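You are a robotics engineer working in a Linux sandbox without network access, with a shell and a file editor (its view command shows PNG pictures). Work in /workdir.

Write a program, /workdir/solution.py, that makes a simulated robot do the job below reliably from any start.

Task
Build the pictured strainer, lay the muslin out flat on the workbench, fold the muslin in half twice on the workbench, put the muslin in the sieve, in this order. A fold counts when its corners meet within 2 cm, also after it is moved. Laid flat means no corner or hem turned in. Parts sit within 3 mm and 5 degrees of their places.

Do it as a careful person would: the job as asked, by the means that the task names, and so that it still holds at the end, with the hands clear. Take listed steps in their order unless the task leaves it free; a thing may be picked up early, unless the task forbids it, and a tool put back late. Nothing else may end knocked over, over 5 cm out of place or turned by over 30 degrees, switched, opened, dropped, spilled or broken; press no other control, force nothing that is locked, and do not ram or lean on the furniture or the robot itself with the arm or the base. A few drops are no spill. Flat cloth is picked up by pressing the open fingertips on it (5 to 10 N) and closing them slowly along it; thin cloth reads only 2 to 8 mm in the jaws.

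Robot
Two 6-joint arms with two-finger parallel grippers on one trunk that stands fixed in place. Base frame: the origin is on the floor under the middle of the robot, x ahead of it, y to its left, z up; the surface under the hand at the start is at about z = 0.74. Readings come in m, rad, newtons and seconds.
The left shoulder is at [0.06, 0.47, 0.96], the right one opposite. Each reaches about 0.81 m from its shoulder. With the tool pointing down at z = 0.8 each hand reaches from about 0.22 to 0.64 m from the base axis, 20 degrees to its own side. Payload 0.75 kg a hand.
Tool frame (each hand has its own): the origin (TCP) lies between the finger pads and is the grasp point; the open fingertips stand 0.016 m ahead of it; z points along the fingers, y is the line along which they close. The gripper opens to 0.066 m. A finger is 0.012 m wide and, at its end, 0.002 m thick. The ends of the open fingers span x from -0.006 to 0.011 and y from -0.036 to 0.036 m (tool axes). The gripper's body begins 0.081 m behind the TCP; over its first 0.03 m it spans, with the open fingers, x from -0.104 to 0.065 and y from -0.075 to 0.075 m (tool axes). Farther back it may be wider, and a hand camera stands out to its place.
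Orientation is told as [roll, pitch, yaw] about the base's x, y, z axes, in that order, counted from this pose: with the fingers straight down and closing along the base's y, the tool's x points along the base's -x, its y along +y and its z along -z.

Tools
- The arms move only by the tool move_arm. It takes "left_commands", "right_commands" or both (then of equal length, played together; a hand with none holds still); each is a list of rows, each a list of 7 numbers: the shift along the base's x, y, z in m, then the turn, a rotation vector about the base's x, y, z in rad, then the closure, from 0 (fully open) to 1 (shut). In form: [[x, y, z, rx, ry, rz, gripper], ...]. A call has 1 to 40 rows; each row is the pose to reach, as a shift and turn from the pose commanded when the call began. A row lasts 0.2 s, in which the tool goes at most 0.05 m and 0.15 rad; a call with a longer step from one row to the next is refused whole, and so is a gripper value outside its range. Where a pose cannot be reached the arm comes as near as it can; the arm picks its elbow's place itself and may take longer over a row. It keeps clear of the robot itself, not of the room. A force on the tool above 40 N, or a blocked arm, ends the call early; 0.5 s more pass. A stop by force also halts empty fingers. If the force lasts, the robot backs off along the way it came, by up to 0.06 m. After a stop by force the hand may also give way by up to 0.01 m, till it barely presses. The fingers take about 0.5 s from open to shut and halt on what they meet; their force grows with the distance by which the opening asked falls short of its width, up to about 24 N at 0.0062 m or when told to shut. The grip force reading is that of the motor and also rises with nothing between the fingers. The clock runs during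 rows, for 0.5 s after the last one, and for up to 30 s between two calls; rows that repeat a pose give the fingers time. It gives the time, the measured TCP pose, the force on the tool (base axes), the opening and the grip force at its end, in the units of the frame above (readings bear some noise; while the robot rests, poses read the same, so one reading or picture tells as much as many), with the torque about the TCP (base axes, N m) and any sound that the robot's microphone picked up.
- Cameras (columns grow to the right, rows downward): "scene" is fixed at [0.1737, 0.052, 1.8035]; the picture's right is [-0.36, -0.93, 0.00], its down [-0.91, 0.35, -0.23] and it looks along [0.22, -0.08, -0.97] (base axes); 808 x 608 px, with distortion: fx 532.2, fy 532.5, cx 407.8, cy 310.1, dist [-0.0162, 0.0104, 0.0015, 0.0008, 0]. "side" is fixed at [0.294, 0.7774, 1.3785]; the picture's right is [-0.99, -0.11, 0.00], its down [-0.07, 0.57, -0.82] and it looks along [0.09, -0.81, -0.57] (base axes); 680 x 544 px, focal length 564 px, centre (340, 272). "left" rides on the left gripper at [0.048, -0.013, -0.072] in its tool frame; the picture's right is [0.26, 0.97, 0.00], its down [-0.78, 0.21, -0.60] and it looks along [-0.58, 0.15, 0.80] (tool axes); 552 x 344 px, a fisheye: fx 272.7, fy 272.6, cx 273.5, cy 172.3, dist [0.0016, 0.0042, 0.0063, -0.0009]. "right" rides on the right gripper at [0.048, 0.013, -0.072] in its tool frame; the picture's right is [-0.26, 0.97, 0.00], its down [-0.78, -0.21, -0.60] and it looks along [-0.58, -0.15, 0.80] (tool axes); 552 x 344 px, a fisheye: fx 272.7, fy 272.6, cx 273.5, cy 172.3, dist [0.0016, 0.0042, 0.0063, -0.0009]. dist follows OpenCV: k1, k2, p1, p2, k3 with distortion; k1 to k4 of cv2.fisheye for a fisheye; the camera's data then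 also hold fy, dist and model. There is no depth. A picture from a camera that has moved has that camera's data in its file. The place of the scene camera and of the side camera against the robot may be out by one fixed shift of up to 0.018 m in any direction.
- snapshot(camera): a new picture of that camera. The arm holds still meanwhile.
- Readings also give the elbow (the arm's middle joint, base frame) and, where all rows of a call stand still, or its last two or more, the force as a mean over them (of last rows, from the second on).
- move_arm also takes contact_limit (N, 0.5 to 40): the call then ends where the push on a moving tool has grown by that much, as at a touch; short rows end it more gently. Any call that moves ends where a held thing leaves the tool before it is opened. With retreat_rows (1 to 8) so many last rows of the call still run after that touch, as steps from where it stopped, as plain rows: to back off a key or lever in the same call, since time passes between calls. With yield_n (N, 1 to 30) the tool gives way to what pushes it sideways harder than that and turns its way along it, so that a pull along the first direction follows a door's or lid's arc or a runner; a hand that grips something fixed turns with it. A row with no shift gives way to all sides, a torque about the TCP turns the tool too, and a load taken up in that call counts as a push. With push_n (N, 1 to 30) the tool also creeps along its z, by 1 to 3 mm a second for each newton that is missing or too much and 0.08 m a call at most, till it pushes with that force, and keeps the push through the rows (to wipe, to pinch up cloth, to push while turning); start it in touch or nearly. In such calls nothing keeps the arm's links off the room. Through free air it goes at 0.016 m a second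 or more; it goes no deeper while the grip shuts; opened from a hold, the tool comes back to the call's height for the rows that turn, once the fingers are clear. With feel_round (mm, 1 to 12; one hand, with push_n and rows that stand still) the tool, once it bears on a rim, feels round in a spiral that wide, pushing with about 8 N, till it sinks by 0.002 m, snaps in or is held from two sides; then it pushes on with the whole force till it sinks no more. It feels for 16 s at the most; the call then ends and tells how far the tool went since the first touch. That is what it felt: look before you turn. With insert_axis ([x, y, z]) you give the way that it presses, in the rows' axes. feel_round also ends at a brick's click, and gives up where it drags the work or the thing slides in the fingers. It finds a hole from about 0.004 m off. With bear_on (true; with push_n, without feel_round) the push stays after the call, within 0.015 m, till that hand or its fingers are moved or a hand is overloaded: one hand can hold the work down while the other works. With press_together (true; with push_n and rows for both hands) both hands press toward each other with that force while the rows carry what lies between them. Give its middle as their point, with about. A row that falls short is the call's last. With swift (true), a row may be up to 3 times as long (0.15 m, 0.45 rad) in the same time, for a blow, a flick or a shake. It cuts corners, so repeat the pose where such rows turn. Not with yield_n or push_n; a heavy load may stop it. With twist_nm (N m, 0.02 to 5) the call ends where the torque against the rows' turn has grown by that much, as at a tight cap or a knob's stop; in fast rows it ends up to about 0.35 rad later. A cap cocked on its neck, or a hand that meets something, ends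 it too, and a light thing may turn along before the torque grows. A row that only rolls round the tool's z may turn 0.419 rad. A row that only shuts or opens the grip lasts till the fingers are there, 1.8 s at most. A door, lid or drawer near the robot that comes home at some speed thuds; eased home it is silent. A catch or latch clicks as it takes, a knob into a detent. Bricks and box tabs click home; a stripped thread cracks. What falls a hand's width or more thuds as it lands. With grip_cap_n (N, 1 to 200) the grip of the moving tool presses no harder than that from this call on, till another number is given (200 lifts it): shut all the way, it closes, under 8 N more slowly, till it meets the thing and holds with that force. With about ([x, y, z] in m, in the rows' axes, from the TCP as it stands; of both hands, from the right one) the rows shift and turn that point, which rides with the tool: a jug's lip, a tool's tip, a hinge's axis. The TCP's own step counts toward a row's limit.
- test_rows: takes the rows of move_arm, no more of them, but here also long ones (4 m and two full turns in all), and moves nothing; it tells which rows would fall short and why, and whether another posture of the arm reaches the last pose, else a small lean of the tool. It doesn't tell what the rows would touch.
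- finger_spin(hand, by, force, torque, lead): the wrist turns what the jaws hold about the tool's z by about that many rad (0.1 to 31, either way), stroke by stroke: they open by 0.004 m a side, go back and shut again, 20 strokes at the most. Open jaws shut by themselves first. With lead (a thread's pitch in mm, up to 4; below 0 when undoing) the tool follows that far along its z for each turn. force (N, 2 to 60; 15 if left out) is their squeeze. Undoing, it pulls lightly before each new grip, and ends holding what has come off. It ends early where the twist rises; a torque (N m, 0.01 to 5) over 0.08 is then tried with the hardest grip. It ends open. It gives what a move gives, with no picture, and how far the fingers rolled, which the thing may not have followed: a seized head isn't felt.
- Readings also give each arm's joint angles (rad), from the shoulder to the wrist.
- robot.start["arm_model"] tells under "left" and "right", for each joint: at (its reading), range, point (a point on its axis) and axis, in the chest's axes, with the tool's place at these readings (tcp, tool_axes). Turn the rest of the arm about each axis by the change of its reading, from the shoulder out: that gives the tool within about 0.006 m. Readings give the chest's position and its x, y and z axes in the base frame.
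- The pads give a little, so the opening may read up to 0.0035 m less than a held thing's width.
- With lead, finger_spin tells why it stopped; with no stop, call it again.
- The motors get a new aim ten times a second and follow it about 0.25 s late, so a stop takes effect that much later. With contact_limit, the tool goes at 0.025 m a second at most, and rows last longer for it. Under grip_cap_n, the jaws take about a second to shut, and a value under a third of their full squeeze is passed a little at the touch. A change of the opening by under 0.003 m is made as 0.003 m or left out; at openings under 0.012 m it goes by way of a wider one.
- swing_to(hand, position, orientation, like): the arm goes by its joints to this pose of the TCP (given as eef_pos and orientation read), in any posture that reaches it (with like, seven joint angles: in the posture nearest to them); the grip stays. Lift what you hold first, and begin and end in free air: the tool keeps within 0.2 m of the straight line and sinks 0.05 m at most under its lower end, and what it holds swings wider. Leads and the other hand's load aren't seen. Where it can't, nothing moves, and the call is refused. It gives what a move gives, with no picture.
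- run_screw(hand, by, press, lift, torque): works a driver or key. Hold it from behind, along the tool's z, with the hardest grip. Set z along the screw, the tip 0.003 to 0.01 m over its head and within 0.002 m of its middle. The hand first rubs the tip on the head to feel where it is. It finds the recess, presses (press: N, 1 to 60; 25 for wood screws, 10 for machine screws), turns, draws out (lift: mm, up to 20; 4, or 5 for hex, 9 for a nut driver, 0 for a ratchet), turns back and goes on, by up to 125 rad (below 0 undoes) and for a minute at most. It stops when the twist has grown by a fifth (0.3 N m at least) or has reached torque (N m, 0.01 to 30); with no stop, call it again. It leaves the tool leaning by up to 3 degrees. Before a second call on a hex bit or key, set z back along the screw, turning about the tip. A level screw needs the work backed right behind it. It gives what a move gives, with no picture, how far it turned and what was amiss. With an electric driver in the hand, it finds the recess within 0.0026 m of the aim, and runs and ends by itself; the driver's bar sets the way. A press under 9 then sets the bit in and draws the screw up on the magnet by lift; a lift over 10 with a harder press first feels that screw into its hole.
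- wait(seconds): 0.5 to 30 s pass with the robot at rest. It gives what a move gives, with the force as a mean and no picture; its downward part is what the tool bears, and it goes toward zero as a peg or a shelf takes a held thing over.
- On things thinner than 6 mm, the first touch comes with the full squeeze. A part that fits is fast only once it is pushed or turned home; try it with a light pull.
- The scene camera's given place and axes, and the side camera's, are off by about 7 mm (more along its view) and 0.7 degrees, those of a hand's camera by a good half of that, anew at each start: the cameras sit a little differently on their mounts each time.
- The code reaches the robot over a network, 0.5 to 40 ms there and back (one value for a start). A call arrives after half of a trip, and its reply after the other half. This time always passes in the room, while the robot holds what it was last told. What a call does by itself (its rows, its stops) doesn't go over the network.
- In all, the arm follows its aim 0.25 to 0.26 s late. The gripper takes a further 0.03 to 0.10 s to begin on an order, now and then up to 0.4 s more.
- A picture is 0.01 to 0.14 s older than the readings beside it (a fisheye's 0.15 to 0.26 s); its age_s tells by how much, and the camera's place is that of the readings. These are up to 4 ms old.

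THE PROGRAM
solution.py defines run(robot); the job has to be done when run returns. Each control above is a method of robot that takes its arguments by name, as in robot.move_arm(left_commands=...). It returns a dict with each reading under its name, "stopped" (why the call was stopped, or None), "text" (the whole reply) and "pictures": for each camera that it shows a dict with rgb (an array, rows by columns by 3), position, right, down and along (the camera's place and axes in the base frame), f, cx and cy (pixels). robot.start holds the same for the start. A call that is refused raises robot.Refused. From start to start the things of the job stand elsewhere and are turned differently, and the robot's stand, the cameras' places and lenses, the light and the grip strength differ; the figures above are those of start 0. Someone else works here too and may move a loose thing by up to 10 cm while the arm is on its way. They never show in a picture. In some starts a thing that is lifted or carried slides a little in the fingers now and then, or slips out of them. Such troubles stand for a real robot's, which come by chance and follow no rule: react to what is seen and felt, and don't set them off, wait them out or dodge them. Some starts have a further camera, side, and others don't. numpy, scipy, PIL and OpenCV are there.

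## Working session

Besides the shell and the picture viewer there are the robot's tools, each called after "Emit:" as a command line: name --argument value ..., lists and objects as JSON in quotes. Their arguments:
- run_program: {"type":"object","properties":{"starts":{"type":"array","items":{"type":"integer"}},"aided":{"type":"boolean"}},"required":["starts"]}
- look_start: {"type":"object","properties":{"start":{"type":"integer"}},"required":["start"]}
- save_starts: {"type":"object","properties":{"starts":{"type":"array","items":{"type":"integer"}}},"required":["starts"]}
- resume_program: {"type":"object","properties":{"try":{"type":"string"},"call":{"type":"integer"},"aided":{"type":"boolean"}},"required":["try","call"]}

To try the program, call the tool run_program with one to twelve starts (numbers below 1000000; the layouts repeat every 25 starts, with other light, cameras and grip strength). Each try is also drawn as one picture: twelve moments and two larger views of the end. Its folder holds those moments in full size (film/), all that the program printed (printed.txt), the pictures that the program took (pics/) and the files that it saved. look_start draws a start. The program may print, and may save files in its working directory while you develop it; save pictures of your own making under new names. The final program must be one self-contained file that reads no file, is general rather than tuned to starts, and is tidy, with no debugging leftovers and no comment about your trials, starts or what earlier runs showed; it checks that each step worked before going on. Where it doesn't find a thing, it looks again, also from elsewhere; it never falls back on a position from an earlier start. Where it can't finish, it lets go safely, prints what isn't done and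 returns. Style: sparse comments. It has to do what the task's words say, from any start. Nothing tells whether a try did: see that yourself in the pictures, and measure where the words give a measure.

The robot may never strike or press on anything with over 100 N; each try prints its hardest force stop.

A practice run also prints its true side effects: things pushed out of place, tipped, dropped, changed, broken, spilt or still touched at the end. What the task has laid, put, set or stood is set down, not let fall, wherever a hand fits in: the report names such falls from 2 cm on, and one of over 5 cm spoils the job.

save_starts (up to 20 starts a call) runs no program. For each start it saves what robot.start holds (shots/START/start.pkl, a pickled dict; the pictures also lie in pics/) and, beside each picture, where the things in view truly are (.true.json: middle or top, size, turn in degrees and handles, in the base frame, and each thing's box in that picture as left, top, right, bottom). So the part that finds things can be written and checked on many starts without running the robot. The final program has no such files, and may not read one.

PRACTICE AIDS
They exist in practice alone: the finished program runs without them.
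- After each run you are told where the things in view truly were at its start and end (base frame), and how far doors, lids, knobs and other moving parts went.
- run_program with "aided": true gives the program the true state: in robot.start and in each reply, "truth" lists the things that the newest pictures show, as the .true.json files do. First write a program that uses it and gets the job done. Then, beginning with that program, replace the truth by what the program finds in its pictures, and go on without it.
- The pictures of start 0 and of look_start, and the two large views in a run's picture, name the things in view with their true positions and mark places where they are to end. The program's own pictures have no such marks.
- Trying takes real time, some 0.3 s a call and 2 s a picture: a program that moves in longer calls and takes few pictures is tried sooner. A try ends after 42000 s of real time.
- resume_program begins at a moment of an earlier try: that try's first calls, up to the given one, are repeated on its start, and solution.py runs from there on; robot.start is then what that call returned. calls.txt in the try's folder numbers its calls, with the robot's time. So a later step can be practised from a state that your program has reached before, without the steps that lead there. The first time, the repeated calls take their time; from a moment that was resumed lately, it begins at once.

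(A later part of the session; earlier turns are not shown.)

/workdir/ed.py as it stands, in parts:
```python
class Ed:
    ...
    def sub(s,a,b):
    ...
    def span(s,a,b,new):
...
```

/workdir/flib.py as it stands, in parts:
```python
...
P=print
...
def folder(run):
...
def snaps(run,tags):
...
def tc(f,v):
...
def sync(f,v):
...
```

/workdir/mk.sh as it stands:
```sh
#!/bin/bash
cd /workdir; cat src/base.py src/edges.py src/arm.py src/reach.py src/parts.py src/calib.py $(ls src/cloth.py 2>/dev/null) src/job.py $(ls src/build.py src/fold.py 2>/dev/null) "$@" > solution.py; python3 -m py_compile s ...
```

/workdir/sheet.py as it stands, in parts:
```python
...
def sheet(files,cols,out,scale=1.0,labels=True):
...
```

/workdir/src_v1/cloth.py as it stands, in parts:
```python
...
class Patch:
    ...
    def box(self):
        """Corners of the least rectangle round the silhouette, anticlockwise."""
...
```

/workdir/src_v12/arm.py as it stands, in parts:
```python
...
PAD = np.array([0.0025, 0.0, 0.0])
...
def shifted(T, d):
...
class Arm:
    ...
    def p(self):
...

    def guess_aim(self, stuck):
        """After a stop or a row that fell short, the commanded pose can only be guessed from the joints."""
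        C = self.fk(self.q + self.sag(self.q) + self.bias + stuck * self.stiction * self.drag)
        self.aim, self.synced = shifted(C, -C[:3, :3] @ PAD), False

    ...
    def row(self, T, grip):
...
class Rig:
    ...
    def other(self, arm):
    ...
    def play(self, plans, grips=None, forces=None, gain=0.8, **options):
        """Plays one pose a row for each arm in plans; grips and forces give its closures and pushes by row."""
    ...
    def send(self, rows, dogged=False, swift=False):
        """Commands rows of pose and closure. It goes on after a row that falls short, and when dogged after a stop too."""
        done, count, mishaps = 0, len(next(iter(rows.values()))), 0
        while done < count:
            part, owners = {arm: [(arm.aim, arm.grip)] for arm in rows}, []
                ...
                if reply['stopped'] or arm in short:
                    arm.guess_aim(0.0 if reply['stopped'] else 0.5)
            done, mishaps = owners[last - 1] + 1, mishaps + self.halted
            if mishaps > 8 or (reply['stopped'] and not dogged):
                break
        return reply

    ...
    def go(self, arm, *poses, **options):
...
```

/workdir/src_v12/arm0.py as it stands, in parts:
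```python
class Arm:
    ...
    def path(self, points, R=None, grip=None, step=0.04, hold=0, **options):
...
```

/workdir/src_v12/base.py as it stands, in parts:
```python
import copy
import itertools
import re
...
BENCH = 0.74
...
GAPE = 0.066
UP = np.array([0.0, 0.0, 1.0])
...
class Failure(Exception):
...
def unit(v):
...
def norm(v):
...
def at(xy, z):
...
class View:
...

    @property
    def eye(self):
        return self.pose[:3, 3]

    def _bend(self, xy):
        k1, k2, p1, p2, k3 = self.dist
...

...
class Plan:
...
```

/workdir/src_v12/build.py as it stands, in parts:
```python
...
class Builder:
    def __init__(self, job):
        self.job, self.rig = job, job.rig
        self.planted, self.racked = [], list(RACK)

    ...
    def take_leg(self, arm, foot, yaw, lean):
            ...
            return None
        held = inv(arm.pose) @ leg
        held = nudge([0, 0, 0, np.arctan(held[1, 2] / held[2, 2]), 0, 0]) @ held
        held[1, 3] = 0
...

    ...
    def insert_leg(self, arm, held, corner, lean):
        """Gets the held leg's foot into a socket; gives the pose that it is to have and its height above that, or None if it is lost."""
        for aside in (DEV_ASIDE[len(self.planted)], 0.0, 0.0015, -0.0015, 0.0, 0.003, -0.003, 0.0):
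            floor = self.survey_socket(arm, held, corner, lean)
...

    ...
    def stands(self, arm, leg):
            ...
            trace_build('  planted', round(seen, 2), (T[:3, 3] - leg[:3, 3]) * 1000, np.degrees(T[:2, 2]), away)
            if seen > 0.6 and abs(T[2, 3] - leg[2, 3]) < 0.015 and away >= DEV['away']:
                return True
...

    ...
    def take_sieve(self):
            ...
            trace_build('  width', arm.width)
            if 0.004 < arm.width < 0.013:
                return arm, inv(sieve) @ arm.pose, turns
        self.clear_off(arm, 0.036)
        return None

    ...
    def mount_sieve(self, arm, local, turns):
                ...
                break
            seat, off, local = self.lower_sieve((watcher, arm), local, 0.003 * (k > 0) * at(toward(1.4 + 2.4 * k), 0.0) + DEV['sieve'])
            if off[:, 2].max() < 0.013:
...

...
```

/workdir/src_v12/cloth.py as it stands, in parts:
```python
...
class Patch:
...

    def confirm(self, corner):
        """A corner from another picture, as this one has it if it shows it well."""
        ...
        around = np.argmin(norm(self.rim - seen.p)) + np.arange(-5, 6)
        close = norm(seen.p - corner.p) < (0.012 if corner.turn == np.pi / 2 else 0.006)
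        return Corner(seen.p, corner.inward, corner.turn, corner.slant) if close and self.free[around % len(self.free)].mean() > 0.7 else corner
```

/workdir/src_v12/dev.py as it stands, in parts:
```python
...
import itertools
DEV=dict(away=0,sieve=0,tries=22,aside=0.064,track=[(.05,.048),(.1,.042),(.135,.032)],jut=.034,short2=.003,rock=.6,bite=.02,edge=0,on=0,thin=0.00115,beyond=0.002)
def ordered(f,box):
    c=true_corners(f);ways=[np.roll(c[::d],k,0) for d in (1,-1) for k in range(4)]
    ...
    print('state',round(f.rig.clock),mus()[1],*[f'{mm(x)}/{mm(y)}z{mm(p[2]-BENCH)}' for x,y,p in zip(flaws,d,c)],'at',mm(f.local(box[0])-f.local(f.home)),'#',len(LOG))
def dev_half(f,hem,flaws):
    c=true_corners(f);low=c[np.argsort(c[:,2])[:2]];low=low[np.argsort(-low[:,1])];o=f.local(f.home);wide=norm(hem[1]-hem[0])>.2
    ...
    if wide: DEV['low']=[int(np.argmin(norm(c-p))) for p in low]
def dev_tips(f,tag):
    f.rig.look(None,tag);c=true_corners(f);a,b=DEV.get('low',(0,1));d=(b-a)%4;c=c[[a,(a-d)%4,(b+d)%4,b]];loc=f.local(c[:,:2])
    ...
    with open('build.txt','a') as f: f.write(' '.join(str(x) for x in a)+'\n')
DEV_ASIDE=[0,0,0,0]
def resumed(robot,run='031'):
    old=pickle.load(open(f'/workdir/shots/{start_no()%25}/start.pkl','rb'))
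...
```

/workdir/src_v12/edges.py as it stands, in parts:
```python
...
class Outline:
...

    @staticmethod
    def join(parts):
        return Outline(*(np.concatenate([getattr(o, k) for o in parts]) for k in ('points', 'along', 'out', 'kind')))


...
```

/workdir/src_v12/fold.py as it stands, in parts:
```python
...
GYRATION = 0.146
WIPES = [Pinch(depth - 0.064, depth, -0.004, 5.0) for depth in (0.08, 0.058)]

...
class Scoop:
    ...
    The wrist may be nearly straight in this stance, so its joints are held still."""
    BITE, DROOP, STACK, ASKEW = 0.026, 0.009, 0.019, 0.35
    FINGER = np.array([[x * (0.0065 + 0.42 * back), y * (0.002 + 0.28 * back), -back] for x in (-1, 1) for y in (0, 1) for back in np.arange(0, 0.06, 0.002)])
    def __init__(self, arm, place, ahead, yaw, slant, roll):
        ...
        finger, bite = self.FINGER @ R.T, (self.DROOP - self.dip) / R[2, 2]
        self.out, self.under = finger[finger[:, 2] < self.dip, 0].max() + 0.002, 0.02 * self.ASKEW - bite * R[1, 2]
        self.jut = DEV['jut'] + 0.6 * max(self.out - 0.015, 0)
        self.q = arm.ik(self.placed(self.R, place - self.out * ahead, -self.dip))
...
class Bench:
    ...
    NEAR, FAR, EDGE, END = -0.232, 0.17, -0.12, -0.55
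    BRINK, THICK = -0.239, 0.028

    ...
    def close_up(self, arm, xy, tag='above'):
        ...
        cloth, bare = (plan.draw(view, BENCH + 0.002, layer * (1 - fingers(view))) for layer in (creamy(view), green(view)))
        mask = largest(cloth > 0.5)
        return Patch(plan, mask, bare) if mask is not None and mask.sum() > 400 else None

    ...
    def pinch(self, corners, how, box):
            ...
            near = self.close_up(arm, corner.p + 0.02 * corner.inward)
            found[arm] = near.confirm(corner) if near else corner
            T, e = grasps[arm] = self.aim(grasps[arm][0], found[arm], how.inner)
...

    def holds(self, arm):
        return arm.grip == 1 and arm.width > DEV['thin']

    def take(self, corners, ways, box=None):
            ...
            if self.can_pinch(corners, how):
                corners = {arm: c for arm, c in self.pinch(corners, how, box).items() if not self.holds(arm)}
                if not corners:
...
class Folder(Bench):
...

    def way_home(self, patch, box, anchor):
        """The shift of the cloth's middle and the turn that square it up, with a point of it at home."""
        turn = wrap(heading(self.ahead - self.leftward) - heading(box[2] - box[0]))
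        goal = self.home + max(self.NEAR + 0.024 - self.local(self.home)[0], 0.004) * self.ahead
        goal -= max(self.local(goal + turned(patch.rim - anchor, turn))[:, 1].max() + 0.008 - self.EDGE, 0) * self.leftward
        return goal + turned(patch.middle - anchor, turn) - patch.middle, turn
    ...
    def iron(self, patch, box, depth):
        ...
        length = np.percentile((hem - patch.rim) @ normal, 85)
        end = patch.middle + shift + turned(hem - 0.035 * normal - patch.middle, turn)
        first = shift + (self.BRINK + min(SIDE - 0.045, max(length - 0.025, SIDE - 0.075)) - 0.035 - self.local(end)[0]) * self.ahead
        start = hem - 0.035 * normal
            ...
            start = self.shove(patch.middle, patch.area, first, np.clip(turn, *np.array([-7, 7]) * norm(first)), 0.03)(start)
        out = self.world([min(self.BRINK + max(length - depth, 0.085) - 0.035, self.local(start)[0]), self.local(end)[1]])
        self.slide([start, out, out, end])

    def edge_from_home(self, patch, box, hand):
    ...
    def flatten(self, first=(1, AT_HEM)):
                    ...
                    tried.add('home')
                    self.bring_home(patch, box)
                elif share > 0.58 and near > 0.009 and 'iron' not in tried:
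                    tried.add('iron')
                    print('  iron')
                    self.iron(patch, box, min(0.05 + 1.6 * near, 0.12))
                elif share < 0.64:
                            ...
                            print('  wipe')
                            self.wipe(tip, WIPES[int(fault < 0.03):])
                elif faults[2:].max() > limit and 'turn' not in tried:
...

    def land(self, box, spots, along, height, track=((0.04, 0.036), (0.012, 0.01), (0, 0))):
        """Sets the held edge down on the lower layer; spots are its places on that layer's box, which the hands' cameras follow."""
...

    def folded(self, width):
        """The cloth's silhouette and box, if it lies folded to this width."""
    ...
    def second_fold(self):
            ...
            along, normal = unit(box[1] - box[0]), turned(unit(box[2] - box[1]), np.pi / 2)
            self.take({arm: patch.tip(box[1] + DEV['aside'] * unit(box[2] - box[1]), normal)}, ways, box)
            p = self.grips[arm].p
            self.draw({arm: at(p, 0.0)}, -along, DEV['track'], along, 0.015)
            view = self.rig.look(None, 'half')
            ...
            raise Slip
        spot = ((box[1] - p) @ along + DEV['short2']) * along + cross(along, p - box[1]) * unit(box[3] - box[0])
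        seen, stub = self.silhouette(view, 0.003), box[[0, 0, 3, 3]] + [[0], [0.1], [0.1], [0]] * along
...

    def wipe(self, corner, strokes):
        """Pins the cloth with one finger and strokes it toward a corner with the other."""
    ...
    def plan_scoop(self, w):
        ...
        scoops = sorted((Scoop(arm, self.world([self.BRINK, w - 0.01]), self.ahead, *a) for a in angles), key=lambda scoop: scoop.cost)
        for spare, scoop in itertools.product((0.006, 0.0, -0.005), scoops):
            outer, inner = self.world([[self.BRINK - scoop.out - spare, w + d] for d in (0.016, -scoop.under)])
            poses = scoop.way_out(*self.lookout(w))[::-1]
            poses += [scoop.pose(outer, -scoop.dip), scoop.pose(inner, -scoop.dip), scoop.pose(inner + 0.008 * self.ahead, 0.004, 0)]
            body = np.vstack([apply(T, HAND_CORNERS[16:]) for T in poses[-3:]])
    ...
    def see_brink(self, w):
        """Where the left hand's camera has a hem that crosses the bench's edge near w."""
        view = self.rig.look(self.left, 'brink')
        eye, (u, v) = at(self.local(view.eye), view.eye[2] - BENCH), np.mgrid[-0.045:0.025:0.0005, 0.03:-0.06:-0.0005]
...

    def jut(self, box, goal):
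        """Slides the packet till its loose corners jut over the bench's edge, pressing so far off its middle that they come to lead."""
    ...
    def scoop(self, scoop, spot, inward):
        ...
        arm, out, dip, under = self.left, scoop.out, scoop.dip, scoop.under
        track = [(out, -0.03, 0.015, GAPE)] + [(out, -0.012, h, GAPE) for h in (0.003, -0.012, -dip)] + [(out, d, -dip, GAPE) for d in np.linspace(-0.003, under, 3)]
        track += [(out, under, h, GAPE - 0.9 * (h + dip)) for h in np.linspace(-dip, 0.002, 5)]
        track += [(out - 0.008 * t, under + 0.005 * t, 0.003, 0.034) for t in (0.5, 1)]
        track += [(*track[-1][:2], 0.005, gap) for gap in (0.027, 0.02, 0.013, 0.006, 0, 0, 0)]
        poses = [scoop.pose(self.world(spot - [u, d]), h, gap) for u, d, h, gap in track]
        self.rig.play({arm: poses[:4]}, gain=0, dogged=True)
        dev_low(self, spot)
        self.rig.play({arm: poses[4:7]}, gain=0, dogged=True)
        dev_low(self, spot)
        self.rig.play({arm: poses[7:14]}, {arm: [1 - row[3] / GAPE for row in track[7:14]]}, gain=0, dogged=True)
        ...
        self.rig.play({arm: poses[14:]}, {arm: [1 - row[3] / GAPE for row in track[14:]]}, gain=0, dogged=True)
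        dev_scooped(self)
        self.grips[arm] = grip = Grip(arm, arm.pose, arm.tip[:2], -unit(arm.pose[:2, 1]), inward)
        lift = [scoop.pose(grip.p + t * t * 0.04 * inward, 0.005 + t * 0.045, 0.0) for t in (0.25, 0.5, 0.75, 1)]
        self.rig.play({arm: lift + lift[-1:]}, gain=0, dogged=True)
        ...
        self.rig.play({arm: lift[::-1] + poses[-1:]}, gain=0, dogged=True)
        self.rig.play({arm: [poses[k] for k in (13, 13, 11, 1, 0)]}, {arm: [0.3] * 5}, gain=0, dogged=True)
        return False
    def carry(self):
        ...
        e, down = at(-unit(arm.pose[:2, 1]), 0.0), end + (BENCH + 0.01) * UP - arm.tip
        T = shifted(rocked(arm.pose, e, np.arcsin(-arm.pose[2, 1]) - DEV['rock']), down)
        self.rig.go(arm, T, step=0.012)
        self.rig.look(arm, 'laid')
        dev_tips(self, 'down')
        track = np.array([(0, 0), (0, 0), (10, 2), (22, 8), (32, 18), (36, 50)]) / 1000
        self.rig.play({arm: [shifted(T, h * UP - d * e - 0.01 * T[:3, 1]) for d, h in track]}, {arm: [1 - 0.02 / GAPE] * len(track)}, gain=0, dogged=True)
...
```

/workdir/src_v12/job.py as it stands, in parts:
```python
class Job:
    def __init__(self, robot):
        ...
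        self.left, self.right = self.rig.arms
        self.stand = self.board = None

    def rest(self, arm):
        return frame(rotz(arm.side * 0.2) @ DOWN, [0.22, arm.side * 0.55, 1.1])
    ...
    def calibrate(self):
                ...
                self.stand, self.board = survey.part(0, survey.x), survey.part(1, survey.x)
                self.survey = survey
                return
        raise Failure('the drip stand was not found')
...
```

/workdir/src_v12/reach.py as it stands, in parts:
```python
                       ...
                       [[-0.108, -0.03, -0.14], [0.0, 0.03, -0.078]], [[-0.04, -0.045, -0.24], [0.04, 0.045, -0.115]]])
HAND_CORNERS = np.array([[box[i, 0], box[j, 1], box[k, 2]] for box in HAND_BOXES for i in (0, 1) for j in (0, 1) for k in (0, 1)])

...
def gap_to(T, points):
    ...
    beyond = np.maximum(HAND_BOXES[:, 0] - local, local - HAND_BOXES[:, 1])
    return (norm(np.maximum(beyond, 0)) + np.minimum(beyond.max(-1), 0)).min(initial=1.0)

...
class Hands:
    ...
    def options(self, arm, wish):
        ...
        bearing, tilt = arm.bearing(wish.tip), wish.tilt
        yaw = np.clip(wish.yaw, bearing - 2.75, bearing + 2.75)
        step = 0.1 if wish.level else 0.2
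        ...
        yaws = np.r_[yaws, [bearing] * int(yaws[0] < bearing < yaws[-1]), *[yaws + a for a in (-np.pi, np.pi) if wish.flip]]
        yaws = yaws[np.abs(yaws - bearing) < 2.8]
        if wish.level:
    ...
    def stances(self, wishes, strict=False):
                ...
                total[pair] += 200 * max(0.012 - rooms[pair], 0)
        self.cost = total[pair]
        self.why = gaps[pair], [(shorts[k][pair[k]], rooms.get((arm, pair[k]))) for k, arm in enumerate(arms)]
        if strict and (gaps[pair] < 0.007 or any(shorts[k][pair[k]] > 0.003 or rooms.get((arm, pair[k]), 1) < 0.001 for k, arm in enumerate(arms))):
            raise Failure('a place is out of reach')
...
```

```bash
cd /workdir && cat ed.py && cat > e1.py <<'E'
from ed import *
with Ed('arm.py') as e:
    e.sub("""        done, count, mishaps = 0, len(next(iter(rows.values()))), 0
""","""        done, count, stops, overreach = 0, len(next(iter(rows.values()))), 0, 0.0
""")
    e.sub("""                    arm.guess_aim(0.0 if reply['stopped'] else 0.5)
            done, mishaps = owners[last - 1] + 1, mishaps + self.halted
            if mishaps > 8 or (reply['stopped'] and not dogged):
                break
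""","""                    arm.guess_aim(0.0 if reply['stopped'] else 0.5, overreach)
            done, stops = owners[last - 1] + 1, stops + bool(reply['stopped'])
            overreach = min(overreach + 0.004 * ('is stretched' in reply['text']), 0.012)
            if stops > 8 * dogged:
                break
""")
    e.sub("def guess_aim(self, stuck):","def guess_aim(self, stuck, beyond=0.0):")
    e.sub("self.aim, self.synced = shifted(C, -C[:3, :3] @ PAD), False","self.aim, self.synced = shifted(C, beyond * unit(C[:3, 3] - self.shoulder) - C[:3, :3] @ PAD), False")
with Ed('reach.py') as e:
    e.sub("HAND_CORNERS = ","HAND_PLAY = np.array([0, 0, 0, 0, 0.013, 0.003])\nHAND_CORNERS = ")
    e.sub("np.minimum(beyond.max(-1), 0)).min(initial=1.0)","np.minimum(beyond.max(-1), 0) - HAND_PLAY).min(initial=1.0)")
    e.sub("bearing - 2.75, bearing + 2.75","bearing - 2.65, bearing + 2.65")
    e.sub("np.abs(yaws - bearing) < 2.8","np.abs(yaws - bearing) < 2.7")
    e.sub("""        self.cost = total[pair]
        self.why = gaps[pair], [(shorts[k][pair[k]], rooms.get((arm, pair[k]))) for k, arm in enumerate(arms)]
""","")
with Ed('cloth.py') as e:
    e.sub("def confirm(self, corner):","def confirm(self, corner, reach):")
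    e.sub("""        close = norm(seen.p - corner.p) < (0.012 if corner.turn == np.pi / 2 else 0.006)
        return Corner(seen.p, corner.inward, corner.turn, corner.slant) if close and self.free[around % len(self.free)].mean() > 0.7 else corner
""","""        clear = norm(seen.p - corner.p) < reach and self.free[around % len(self.free)].mean() > 0.7
        return Corner(seen.p, corner.inward, corner.turn, corner.slant) if clear else corner
""")
with Ed('fold.py') as e:
    e.sub("near.confirm(corner) if near","near.confirm(corner, 0.012 if corner.turn == np.pi / 2 else 0.006) if near")
    e.sub("mask = largest(cloth > 0.5)\n        return Patch(plan","mask = largest((cloth > 0.5) & (self.local(plan.grid())[..., 0] > self.BRINK + 0.004))\n        return Patch(plan")
E
python3 e1.py; grep -n "\.cost\b" src/fold.py src/build.py src/calib.py | head; ./mk.sh src/dev.py src/exp29.py; cat > t1.py <<'E'
from flib import *
import sys
os.chdir('/tmp')
runs=[os.path.basename(r) for n in sys.argv[1:] for r in sorted(glob.glob(f'/workdir/runs/{n}_start*')) if os.path.exists(r+'/built.pkl')]
for run in runs:
    f=folder(run)
    V=list(snaps(run,['land','raw1','half']))
    ks=[i for i,v in enumerate(V) if v.tag=='raw1']
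    if not ks: continue
    V=V[:ks[0]];hv=[v for v in V if v.tag=='half'][-1];c=tc(f,hv);o=np.argsort(c[:,2])[:2];o=o[np.argsort(-c[o,1])];out=[];B=f.bench[:2,:2]
    for a,k in zip(f.rig.arms,o):
        out.append(a.name[0]);inw=unit(f.ahead-a.side*f.leftward)
        for v in V:
            if v.cam==a.name:
                t=tc(f,v)[k];f.rig.look=lambda *x:v
                near=f.close_up(a,t[:2]+.02*inw)
                if not near: out.append('none');continue
                c0=Corner(t[:2]-.008*f.ahead,inw);s=near.confirm(c0,.03)
                out.append('x' if s is c0 else f'{mm((s.p-t[:2])@B)}b{mm(near.bluntness(s))}')
        out.append(f'z{mm(t[2]-BENCH)}')
    P(run[:4]+run[9:],' '.join(' '.join(str(x).split()) for x in out))
E
python3 t1.py 05? 06?
```

```text
class Ed:
    def __init__(s,name): s.name='/workdir/src/'+name;s.t=open(s.name).read()
    def __enter__(s): return s
    def __exit__(s,e,*a):
        if not e: open(s.name,'w').write(s.t)
    def sub(s,a,b):
        assert s.t.count(a)==1,(s.t.count(a),a);s.t=s.t.replace(a,b)
    def span(s,a,b,new):
        i=s.t.index(a);j=s.t.index(b,i) if b else len(s.t);s.t=s.t[:i]+new+s.t[j:]
src/fold.py:56:        self.cost = 0.3 * self.out + 0.6 * max(self.out - 0.015, 0) - bite + 0.01 * (roll + abs(yaw - 0.6) - slant)
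src/fold.py:577:        scoops = sorted((Scoop(arm, self.world([self.BRINK, w - 0.01]), self.ahead, *a) for a in angles), key=lambda scoop: scoop.cost)
058_27 l [-7 0]b4 [-6 0]b3 [-3 -2]b-17 z4 r x [-5 3]b2 x z1
058_30 l [-5 -3]b7 [-5 -2]b-36 x z1 r [-7 1]b2 [-7 1]b-80 [-6 0]b-36 z1
058_35 l [ 0 -5]b3 [ 0 -4]b-67 [ 0 -5]b-23 z3 r [-1 0]b2 [-2 1]b2 [-2 1]b3 z1
058_38 l [-5 -3]b4 [-5 -2]b-38 [-3 -2]b-41 z3 r [-4 1]b2 [-4 2]b2 [-4 3]b-29 z1
058_43 l [-4 -4]b-1 [-3 -7]b-1 x z5 r [0 0]b2 [0 0]b2 [1 0]b8 z1
058_46 l [-6 -2]b8 [-4 -3]b-43 x z9 r [-7 -1]b1 [-7 0]b1 [-6 -1]b9 z1
058_47 l [-4 -4]b7 x x z1 r [-6 3]b2 [-5 3]b2 [-4 3]b2 z1
063_25 l [-2 -6]b4 [-3 -6]b4 [ 0 -6]b-14 z1 r [-3 1]b1 [-3 2]b1 [-3 1]b2 z1
063_26 l x [-2 -2]b-3 x z13 r [-7 1]b5 [-7 1]b8 [-5 1]b-22 z1
063_34 l x [-4 -4]b-3 x z12 r [-4 2]b2 [-6 2]b-64 [-5 2]b-36 z1
063_37 l x x x z1 r [-4 3]b1 [-2 2]b-32 [-2 3]b16 z5
066_25 l x [-3 -4]b-2 [-3 -5]b-3 z1 r [-4 2]b1 [-5 1]b2 [-4 1]b-47 z1
066_28 l x x x z11 r [-6 0]b2 [-6 0]b-27 [-5 0]b10 z1
066_30 l [-3 -4]b7 [-3 -5]b-37 x z1 r [-3 3]b2 [-3 3]b-36 [-3 2]b67 z1
066_31 l x x x z-3 r [-2 6]b7 x x z1
066_35 l [-2 -1]b2 [-1 0]b4 x z1 r [-5 2]b1 [-5 2]b-35 [-5 3]b-34 z1
066_38 l [-3 -5]b21 [-3 -2]b-34 [-2 -2]b-41 z1 r [-2 1]b2 [-2 1]b3 [-1 2]b-265 z1
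066_41 l x [-5 -2]b-159 x z1 r x x x z1
066_43 l [-5 -3]b9 [-7 0]b10 x z8 r [-5 2]b1 [-6 3]b-61 [-5 2]b-47 z1
066_46 l [-2 -5]b6 [-3 -4]b7 x z4 r [-1 0]b1 [-2 1]b-62 [-2 0]b-1003 z1
```

```bash
cd /workdir && python3 zt.py 4 0.62 066_start25:fold2 066_start28:fold2 066_start30:fold2 066_start31:fold2 066_start35:fold2 066_start38:fold2 066_start43:fold2 066_start46:fold2; cp v/a.png v/b.png; python3 tags.py 4 0.62 066_start25,066_start28,066_start30,066_start31,066_start35,066_start38,066_start43,066_start46 right:released; python3 -c "
import cv2,numpy as np
a,b=cv2.imread('v/b.png'),cv2.imread('v/a.png');a=cv2.resize(a,(b.shape[1],a.shape[0]*b.shape[1]//a.shape[1]));cv2.imwrite('v/a.png',np.vstack([a,b]))"
```

```text
(no output)
```

View /workdir/v/a.png

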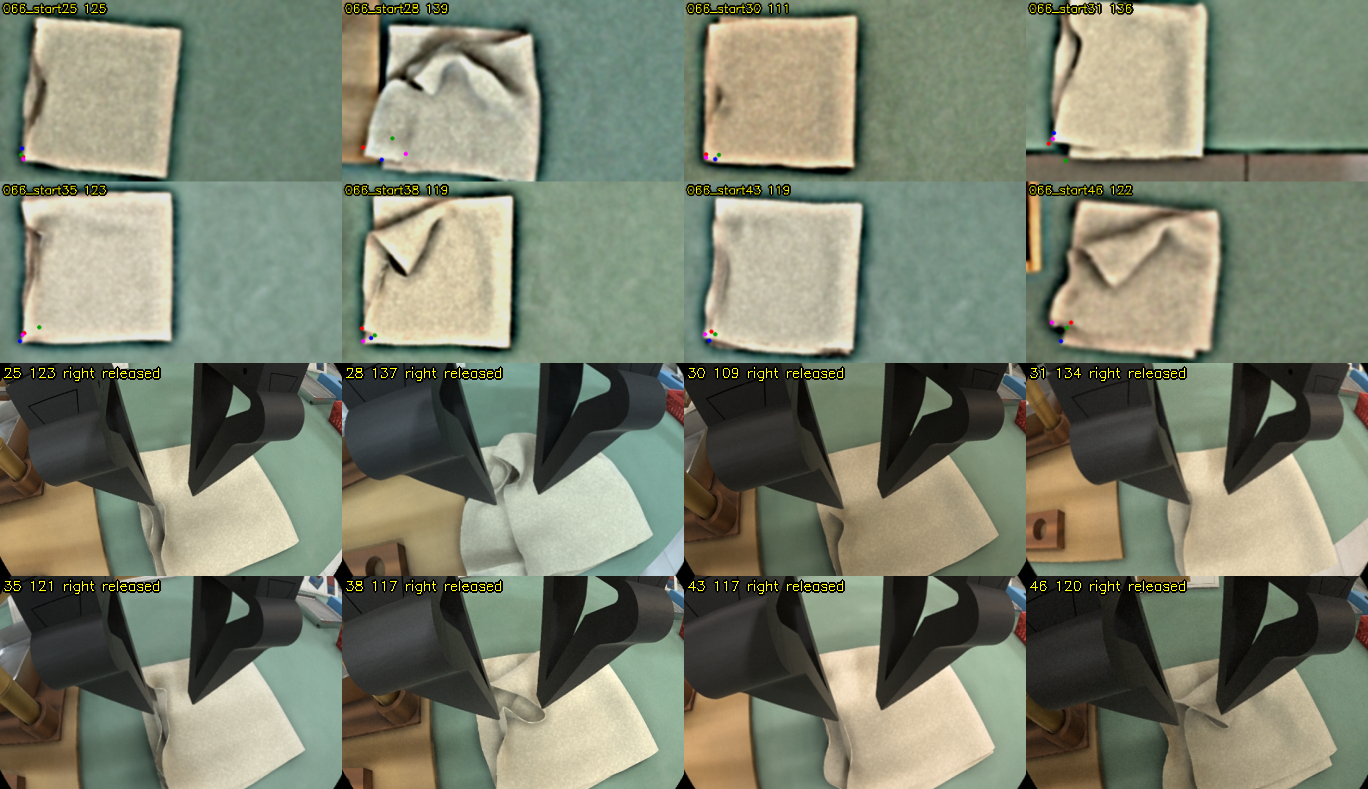

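```bash
cd /workdir && cat > t1.py <<'E'
from flib import *
import sys
os.chdir('/tmp')
runs=[os.path.basename(r) for n in sys.argv[1:] for r in sorted(glob.glob(f'/workdir/runs/{n}_start*')) if os.path.exists(r+'/built.pkl')]
ims=[];lab=[]
for run in runs:
    f=folder(run)
    for v in snaps(run,['fold2']):
        sync(f,v);patch=f.silhouette(v,.005);box=patch.quad(f.leftward-f.ahead)
        cells=np.mgrid[-.01:.146:.001,-.01:.146:.001].T
        places=box[0]+cells@unit(box[[1,3]]-box[0])
        g=sample(np.float32(v.rgb).mean(-1),v.project(at(places,BENCH+.006)))
        g=ndimage.gaussian_filter(g,1.5);dark=1-g/ndimage.grey_closing(g,21)
        inner=(sample(np.float32(ndimage.distance_transform_edt(patch.mask)),patch.plan.cell(places))>8)&(cells[...,0]>.022)&(cells[...,0]<.11)&(cells[...,1]>.016)
        d=(dark>.07)&inner
        im=np.uint8(np.clip(np.dstack([g]*3)/np.median(g)*170,0,255));im[d]=[0,0,255]
        ims.append(cv2.resize(im[::-1],(220,220)));lab.append(f'{run[1:4]}{run[9:]} {d.sum()} {dark[inner].max():.2f}')
sheet(ims,7,'/workdir/v/a.png',.9,lab)
E
python3 t1.py 05? 06?
```

```text
(no output)
```

View /workdir/v/a.png

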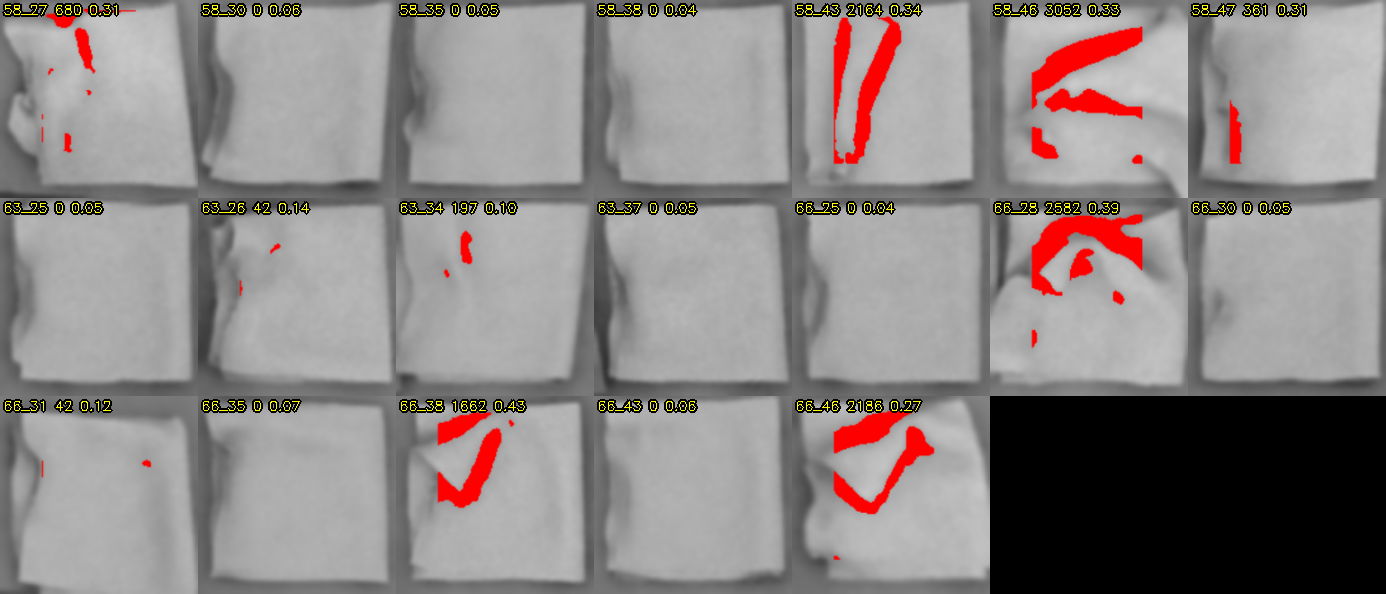

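```bash
cd /workdir && cat > e1.py <<'E'
from ed import *
with Ed('fold.py') as e:
    e.sub("for depth in (0.08, 0.058)]","for depth in (0.108, 0.08, 0.058)]")
    e.sub("WIPES[int(fault < 0.03):]","WIPES[1 + int(fault < 0.03):]")
    e.sub("BITE, DROOP, STACK, ASKEW = 0.026, 0.009, 0.019, 0.35","BITE, DROOP, STACK, ASKEW = 0.026, 0.009, 0.015, 0.35")
    e.sub("""        self.out, self.under = finger[finger[:, 2] < self.dip, 0].max() + 0.002, 0.02 * self.ASKEW - bite * R[1, 2]
        self.jut = DEV['jut'] + 0.6""","""        self.out, self.under = finger[finger[:, 2] < self.dip, 0].max() + 0.002, 0.012 + self.dip * R[1, 2] / R[2, 2]
        self.jut = 0.032 + 0.6""")
    e.sub("BRINK, THICK = -0.239, 0.028","BRINK = -0.241")
    e.sub("""    def holds(self, arm):
        return arm.grip == 1 and arm.width > DEV['thin']
""","""    @staticmethod
    def holds(arm, least=0.0006):
        return arm.grip == 1 and arm.width > least
""")
    e.sub("if not self.holds(arm)}","if not self.holds(arm, 0.00115)}")
    e.sub("""        end = patch.middle + shift + turned(hem - 0.035 * normal - patch.middle, turn)
        first =""","""        end = patch.middle + shift + turned(hem - 0.035 * normal - patch.middle, turn)
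        first =""")
    e.sub("""        out = self.world([min(self.BRINK + max(length - depth, 0.085) - 0.035, self.local(start)[0]), self.local(end)[1]])
        self.slide([start, out, out, end])
""","""        out = min(self.BRINK + max(length - depth, 0.085) - 0.035, self.local(start)[0])
        self.slide([start, *self.world([[u, self.local(end)[1]] for u in (out, out, self.local(self.berth)[0] + SIDE - 0.035)])])
""")
    e.sub("""        goal = self.home + max(self.NEAR + 0.024 - self.local(self.home)[0], 0.004) * self.ahead
        goal -= max(self.local(goal + turned""","""        goal = self.berth - max(self.local(self.berth + turned""")
    e.sub("""    def way_home(self""","""    @property
    def berth(self):
        return self.home + max(self.NEAR + 0.024 - self.local(self.home)[0], 0.004) * self.ahead

    def way_home(self""")
    e.sub("""                    self.bring_home(patch, box)
                elif share > 0.58""","""                    self.bring_home(patch, box)
                elif share > 0.8 and np.sum(self.local(patch.rim)[:, 0] < self.NEAR + 0.002) > 25:
                    print('  pull')
                    self.shove(patch.middle, patch.area, 0.05 * self.ahead, 0.0, 0.07)
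                elif share > 0.58""")
    e.span("    def land(self","    def folded(self",'''    def lay_half(self, runs, width):
        """Drapes the cloth until its lower half lies square and smooth on the bench; gives the corners of that half."""
        goal = self.berth + np.array([[0, 0], [width, 0], [width, 0.1], [0, 0.1]]) @ [-self.leftward, self.ahead]
        heights = SIDE - np.array([0.022, 0.016])
        for k in range(5):
            self.drape({arm: at(self.home - runs[arm] * self.leftward, h) for arm, h in zip(self.rig.arms, heights)})
            patch = self.silhouette(self.rig.look(None, 'half'), 0.003)
            if patch is None:
                raise Slip
            hem = patch.align(goal, 0.04, 0.04, (3, 0, 1))
            tips = [patch.confirm(Corner(p, unit(self.ahead - arm.side * self.leftward)), 0.03) for arm, p in zip(self.rig.arms, hem)]
            flaws = patch.flaws(hem + [[0], [0], [0.1], [0.1]] * unit(hem[3] - hem[0]), 0.07)[:2]
            leads = ([tip.p for tip in tips] - goal[:2]) @ self.ahead
            dev_half(self, tips, flaws, leads)
            if max(flaws.max(), np.ptp(leads), -leads.min(), self.local(tips[0].p)[1] - self.EDGE + 0.017) < 0.014 + 0.002 * k:
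                break
            heights -= np.clip(0.6 * leads, -0.02, 0.02)
        return dict(zip(self.rig.arms, tips)), unit(hem[[1, 3]] - hem[0])

    def first_fold(self, corners, box):
        """Lifts the near edge, lays the lower half of the cloth down and sets the held corners on its corners."""
        self.take_edge(corners, box)
        runs, width = {arm: (grip.p - box[0]) @ unit(box[1] - box[0]) for arm, grip in self.grips.items()}, norm(box[1] - box[0])
        tips, axes = self.lay_half(runs, width)
        insets = {self.left: [runs[self.left] / 2 + 0.004, 0.015] @ axes, self.right: [(runs[self.right] - width) / 2 + 0.001, 0.018] @ axes}
        for d, h, reach in (0.036, 0.036, 0.025), (0.014, 0.01, 0.02), (0, 0, 0):
            self.draw({arm: at(tip.p + insets[arm], 0.012) for arm, tip in tips.items()}, axes[1], [(d, h)], axes[1], 0.01 + 0.4 * d)
            for arm, tip in tips.items() if reach else ():
                near = self.close_up(arm, tip.p + 0.02 * tip.inward, 'land')
                tips[arm] = near.confirm(tip, reach) if near else tip
                print('  land', tips[arm] is not tip and mm((tips[arm].p - tip.p) @ self.bench[:2, :2]))
        dev_held(self)
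        self.release(self.left, self.right)
        dev_tips(self, 'raw1')
        self.withdraw()

''')
    e.sub("DEV['aside']","0.064")
    e.sub("DEV['track']","[(0.05, 0.048), (0.1, 0.042), (0.135, 0.032)]")
    e.span("        spot = ((box[1] - p) @ along","    def wipe(self",'''        spot = ((box[1] - p) @ along + 0.009) * along + cross(along, p - box[1]) * unit(box[3] - box[0])
        seen, stub = self.silhouette(view, 0.003), box[[0, 0, 3, 3]] + [[0], [0.1], [0.1], [0]] * along
        stub = seen.align(stub, 0.025, 0.04, (2, 3, 0)) if seen else stub
        print('  stub', mm(self.local(stub[0]) - self.local(box[0])))
        for d, h in (0.04, 0.016), (0.012, 0.014), (0, 0.012), (0, 0):
            self.draw({arm: at(stub[0] + spot, 0.02)}, along, [(d, h)], along, 0.01 + 0.4 * d)
            near = h and self.close_up(arm, stub[0] + spot, 'land')
            stub = near.align(stub, 0.015) if near else stub
        dev_tips(self, 'held2')
        self.release(arm)
        dev_tips(self, 'raw2')
        self.smooth_packet(stub[[0, 0, 3, 3]] + [[0], [SIDE / 2], [SIDE / 2], [0]] * unit(stub[1] - stub[0]))

    def smooth_packet(self, box):
        """Strokes the upper half out to its two loose corners; one that is flipped back shows by its shadow."""
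        for k in range(4):
            self.withdraw(self.right)
            view = self.rig.look(None, 'packet')
            patch = self.silhouette(view, 0.005)
            box = patch.align(box, 0.02, 0.05) if patch else box
            along, away = axes = unit(box[[1, 3]] - box[0])
            places = box[0] + np.mgrid[0:SIDE / 2:0.001, 0:SIDE / 2:0.001].T @ axes
            light = ndimage.gaussian_filter(sample(np.float32(view.rgb).mean(-1), view.project(at(places, BENCH + 0.006))), 1.5)
            shade = (light < 0.92 * ndimage.grey_closing(light, 21))[:, 22:110]
            near, far = shade[16:60].sum() > 300, shade[70:122].sum() > 350
            print('  shade', shade[16:60].sum(), shade[70:122].sum(), '#', view.number)
            if k == 3 or (k and not near and not far):
                break
            if far:
                self.wipe(Corner(box[3], turned(-away, 0.55)), WIPES)
            if near or not k:
                self.wipe(Corner(box[0] + 0.008 * away, turned(along, 0.45)), WIPES[0 if k else 1:])

''')
    e.sub("itertools.product((0.006, 0.0, -0.005), scoops)","itertools.product((0.003, -0.002, -0.007), scoops)")
    e.sub("scoop.pose(inner + 0.008 * self.ahead, 0.004, 0)]","scoop.pose(inner - 0.01 * self.leftward, 0.006, 0)]")
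    e.span("        view = self.rig.look(self.left, 'brink')","    def jut(self",'''        view, (u, v) = self.rig.look(self.left, 'brink'), np.mgrid[0.002:0.008:0.0005, 0.03:-0.06:-0.0005]
        cloth = sample(np.float32(creamy(view)), view.project(at(self.world(np.stack([self.BRINK + u, w + v], -1)), BENCH + 0.001)))
        hem = np.argmax(np.cumsum(0.5 - cloth.mean(0)))
        print('  brink', mm(v[0, hem]), '#', view.number)
        return np.array([self.BRINK, w + v[0, hem]]) if 16 < hem < 110 else None

''')
    e.span("        track = [(out, -0.03, 0.015, GAPE)]","        dev_scooped(self)",'''        track = [(out, -0.03, 0.015, GAPE)] + [(out, -0.012, h, GAPE) for h in (0.003, -0.012, -dip)]
        track += [(out - 0.005, d, -dip, GAPE) for d in np.linspace(-0.003, under, 3)]
        track += [(out - 0.005 * (1 - t), under + 0.01 * t, (dip + 0.009) * t - dip, GAPE - 0.034 * t) for t in np.linspace(0, 1, 6)]
        track += [(*track[-1][:3], gap) for gap in (0.026, 0.02, 0.013, 0.006, 0, 0, 0)]
        poses = [scoop.pose(self.world(spot - [u, d]), h, gap) for u, d, h, gap in track]
        self.rig.play({arm: poses[:7]}, gain=0, dogged=True)
        dev_low(self, spot)
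        self.rig.play({arm: poses[7:]}, {arm: [1 - row[3] / GAPE for row in track[7:]]}, gain=0, dogged=True)
''')
    e.sub("0.005 + t * 0.045, 0.0)","0.009 + t * 0.041, 0.0)")
    e.sub("for k in (13, 13, 11, 1, 0)]","for k in (12, 12, 11, 1, 0)]")
    e.sub("- DEV['rock']","- 0.6")
    e.span("        dev_tips(self, 'down')","        track = np.array([(0, 0), (0, 0), (10","        dev_tips(self, 'down')\n")
    e.t+='''
    def work(self):
        """Flattens, folds and stows the muslin, and begins again wherever it has come undone."""
        self.make_room()
        self.withdraw()
        first = 1, AT_HEM
        for _ in range(6):
            try:
                self.job.done = 1
                corners, box = self.flatten(first)
                self.job.done, first = 2, (1, TOP_LAYER)
                self.first_fold(corners, box)
                self.second_fold()
                dev_tips(self, 'fold2')
                self.job.done, first = 3, (0, TOP_LAYER)
                self.pick_up()
                self.carry()
                self.withdraw()
                dev_tips(self, 'end')
                if self.in_sieve():
                    return
                raise Failure('the muslin does not lie folded in the sieve')
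            except Slip as slip:
                failed(slip)
                self.put_down()
                self.follow_strainer()
        raise Failure('the muslin keeps coming undone')
'''
with Ed('job.py') as e:
    e.sub("        self.stand = self.board = None\n","        self.stand = self.board = None\n        self.done = 0\n")
    e.sub("                self.survey = survey\n","")
with Ed('build.py') as e:
    e.sub("self.planted, self.racked = [], list(RACK)","self.planted, self.racked, self.taken = [], list(RACK), {}")
    e.sub("""        held = inv(arm.pose) @ leg
        held = nudge""","""        held, self.taken[arm] = inv(arm.pose) @ leg, arm.pose
        held = nudge""")
    e.sub("""            if 0.004 < arm.width < 0.013:
""","""            if 0.004 < arm.width < 0.013:
                self.taken[arm] = arm.pose
""")
    e.sub("DEV_ASIDE[len(self.planted)]","0.0")
    e.sub(" and away >= DEV['away']","")
    e.sub(" + DEV['sieve']","")
    e.t+='''
    def work(self):
        self.job.calibrate()
        dev_save(self.job)
        self.legs()
        self.sieve()

    def put_down(self):
        """Takes a part that is still in a hand back to where it was taken from."""
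        for arm, T in self.taken.items():
            if arm.grip == 1 and arm.width > 0.004:
                self.job.park(self.rig.other(arm))
                self.rig.go(arm, *(shifted(P, (SEAT + 0.1 - P[2, 3]) * UP) for P in (arm.pose, T)), shifted(T, 0.03 * UP), step=0.025)
                self.rig.go(arm, T, step=0.006, gain=0)
                self.clear_off(arm, 0.036)
'''
with Ed('dev.py') as e:
    e.span("DEV=dict(away","def ordered","DEV={}\n")
    e.span("def dev_half","def dev_tips",'''def dev_half(f,tips,flaws,leads):
    c=true_corners(f);low=c[np.argsort(c[:,2])[:2]];low=low[np.argsort(-low[:,1])];p=np.array([t.p for t in tips])
    print('  half',mm(flaws),'lead',mm(leads),'w',mm(f.local(p[0])-f.local(f.home))[1],'off',mm(f.local(low[:,:2])-f.local(p)).ravel(),'#',len(LOG))
    DEV['low']=[int(np.argmin(norm(c-p))) for p in low]
def dev_save(job): save_state(job)
''')
    e.sub("DEV_ASIDE=[0,0,0,0]\n","")
open('/workdir/src/main.py','w').write('''

STEPS = ['building the strainer', 'laying the muslin out flat', 'folding it in half twice', 'putting it in the sieve']


def run(robot):
    job, worker = Job(robot), None
    try:
        for kind in Builder, Folder:
            worker = kind(job)
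            dev_begin(worker)
            worker.work()
    except Exception as trouble:
        failed(trouble)
        report(f"Not done: {', '.join(STEPS[job.done:])} ({trouble}).")
        for step in ([worker.put_down] if worker else []) + [job.park]:
            with contextlib.suppress(Exception):
                step()
    dev_end(job)
''')
with Ed('base.py') as e: e.sub("import copy\n","import contextlib\nimport copy\n")
with Ed('dev.py') as e: e.t+='''
report=print
def dev_begin(w):
    if isinstance(w,Folder):
        save_state(w.job,'built.pkl');print('built',round(w.rig.clock),'home',mm(w.local(w.home)));DEV['limit']=w.rig.clock+LIMIT
def dev_end(job):
    print('DONE',round(job.rig.clock));trace_build('  end', dev_sieve(None, job.rig.look()), [dev_leg(None, None, c)[1:] for c in CORNERS])
LIMIT=380
'''
E
python3 e1.py && ./mk.sh src/dev.py src/main.py && grep -n "DEV\b" src/fold.py src/build.py src/calib.py src/parts.py src/edges.py; grep -n "print\|trace_\|dev_" src/calib.py src/parts.py src/edges.py; python3 smoke.py 066_start43 2>&1 | tail -20
```

```text
src/fold.py:336:            DEV.setdefault('lags', []).append(int(mm(lag)))
src/fold.py:341:        print('  stretch', DEV.pop('lags', ''), mm(norm(self.left.tip - arm.tip)))
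src/fold.py:617:                print('  stance', spare, scoop.angles, mm([scoop.out, scoop.dip, scoop.under]), scoop.q[3:].round(2), DEV.pop('count', 0))
  stance 0.003 [0.4  0.73 0.08] [15 28 36] [ 0.5   0.13 -2.26] 1
  folded [5 7 0 6] [2 0 0 0] [7 4 3 6]
  slide 3 [-90   0] 22 miss [2 1]
  jutted [ -2 -12] true [ 17 -14] 21 # 58
  slide 2 [ 1 10] -2 miss [-1 -3]
  jutted [  0 -10] true [ 18 -11] 21 # 59
  slide 2 [-1  7] -2 miss [-1 -3]
  jutted [ -2 -12] true [ 17 -14] 21 # 60
  slide 2 [ 1 10] -2 miss [-1 -3]
  jutted [  0 -10] true [ 18 -11] 21 # 61
  brink -4 # 123
  low [-12 -36 -32] tips [-14 -19  -7] [-23 -18  -7] [-21 -11  -1] [-19 -19  12]
  scooped 1.7 [-13  17 -16] [ -3  14 -21] [ -9  17 -32] [ -6  12 -26] # 64
  left behind 0.0 1.0
UP 342 [ -8 -46] [-2 -4] [ 0 10] [2 4] z [377 389 392 390] gap 14 18 # 66
DOWN 350 [192 273] [-12   1] [-4 12] [-8  3] z [156 161 168 166] gap 14 17 # 68
END 354 [-55  37] [-8  2] [-3  9] [-6  0] z [144 150 146 153] gap 9 12 # 69
  in sieve (np.float64(1.07), np.int64(0))
DONE 354
```

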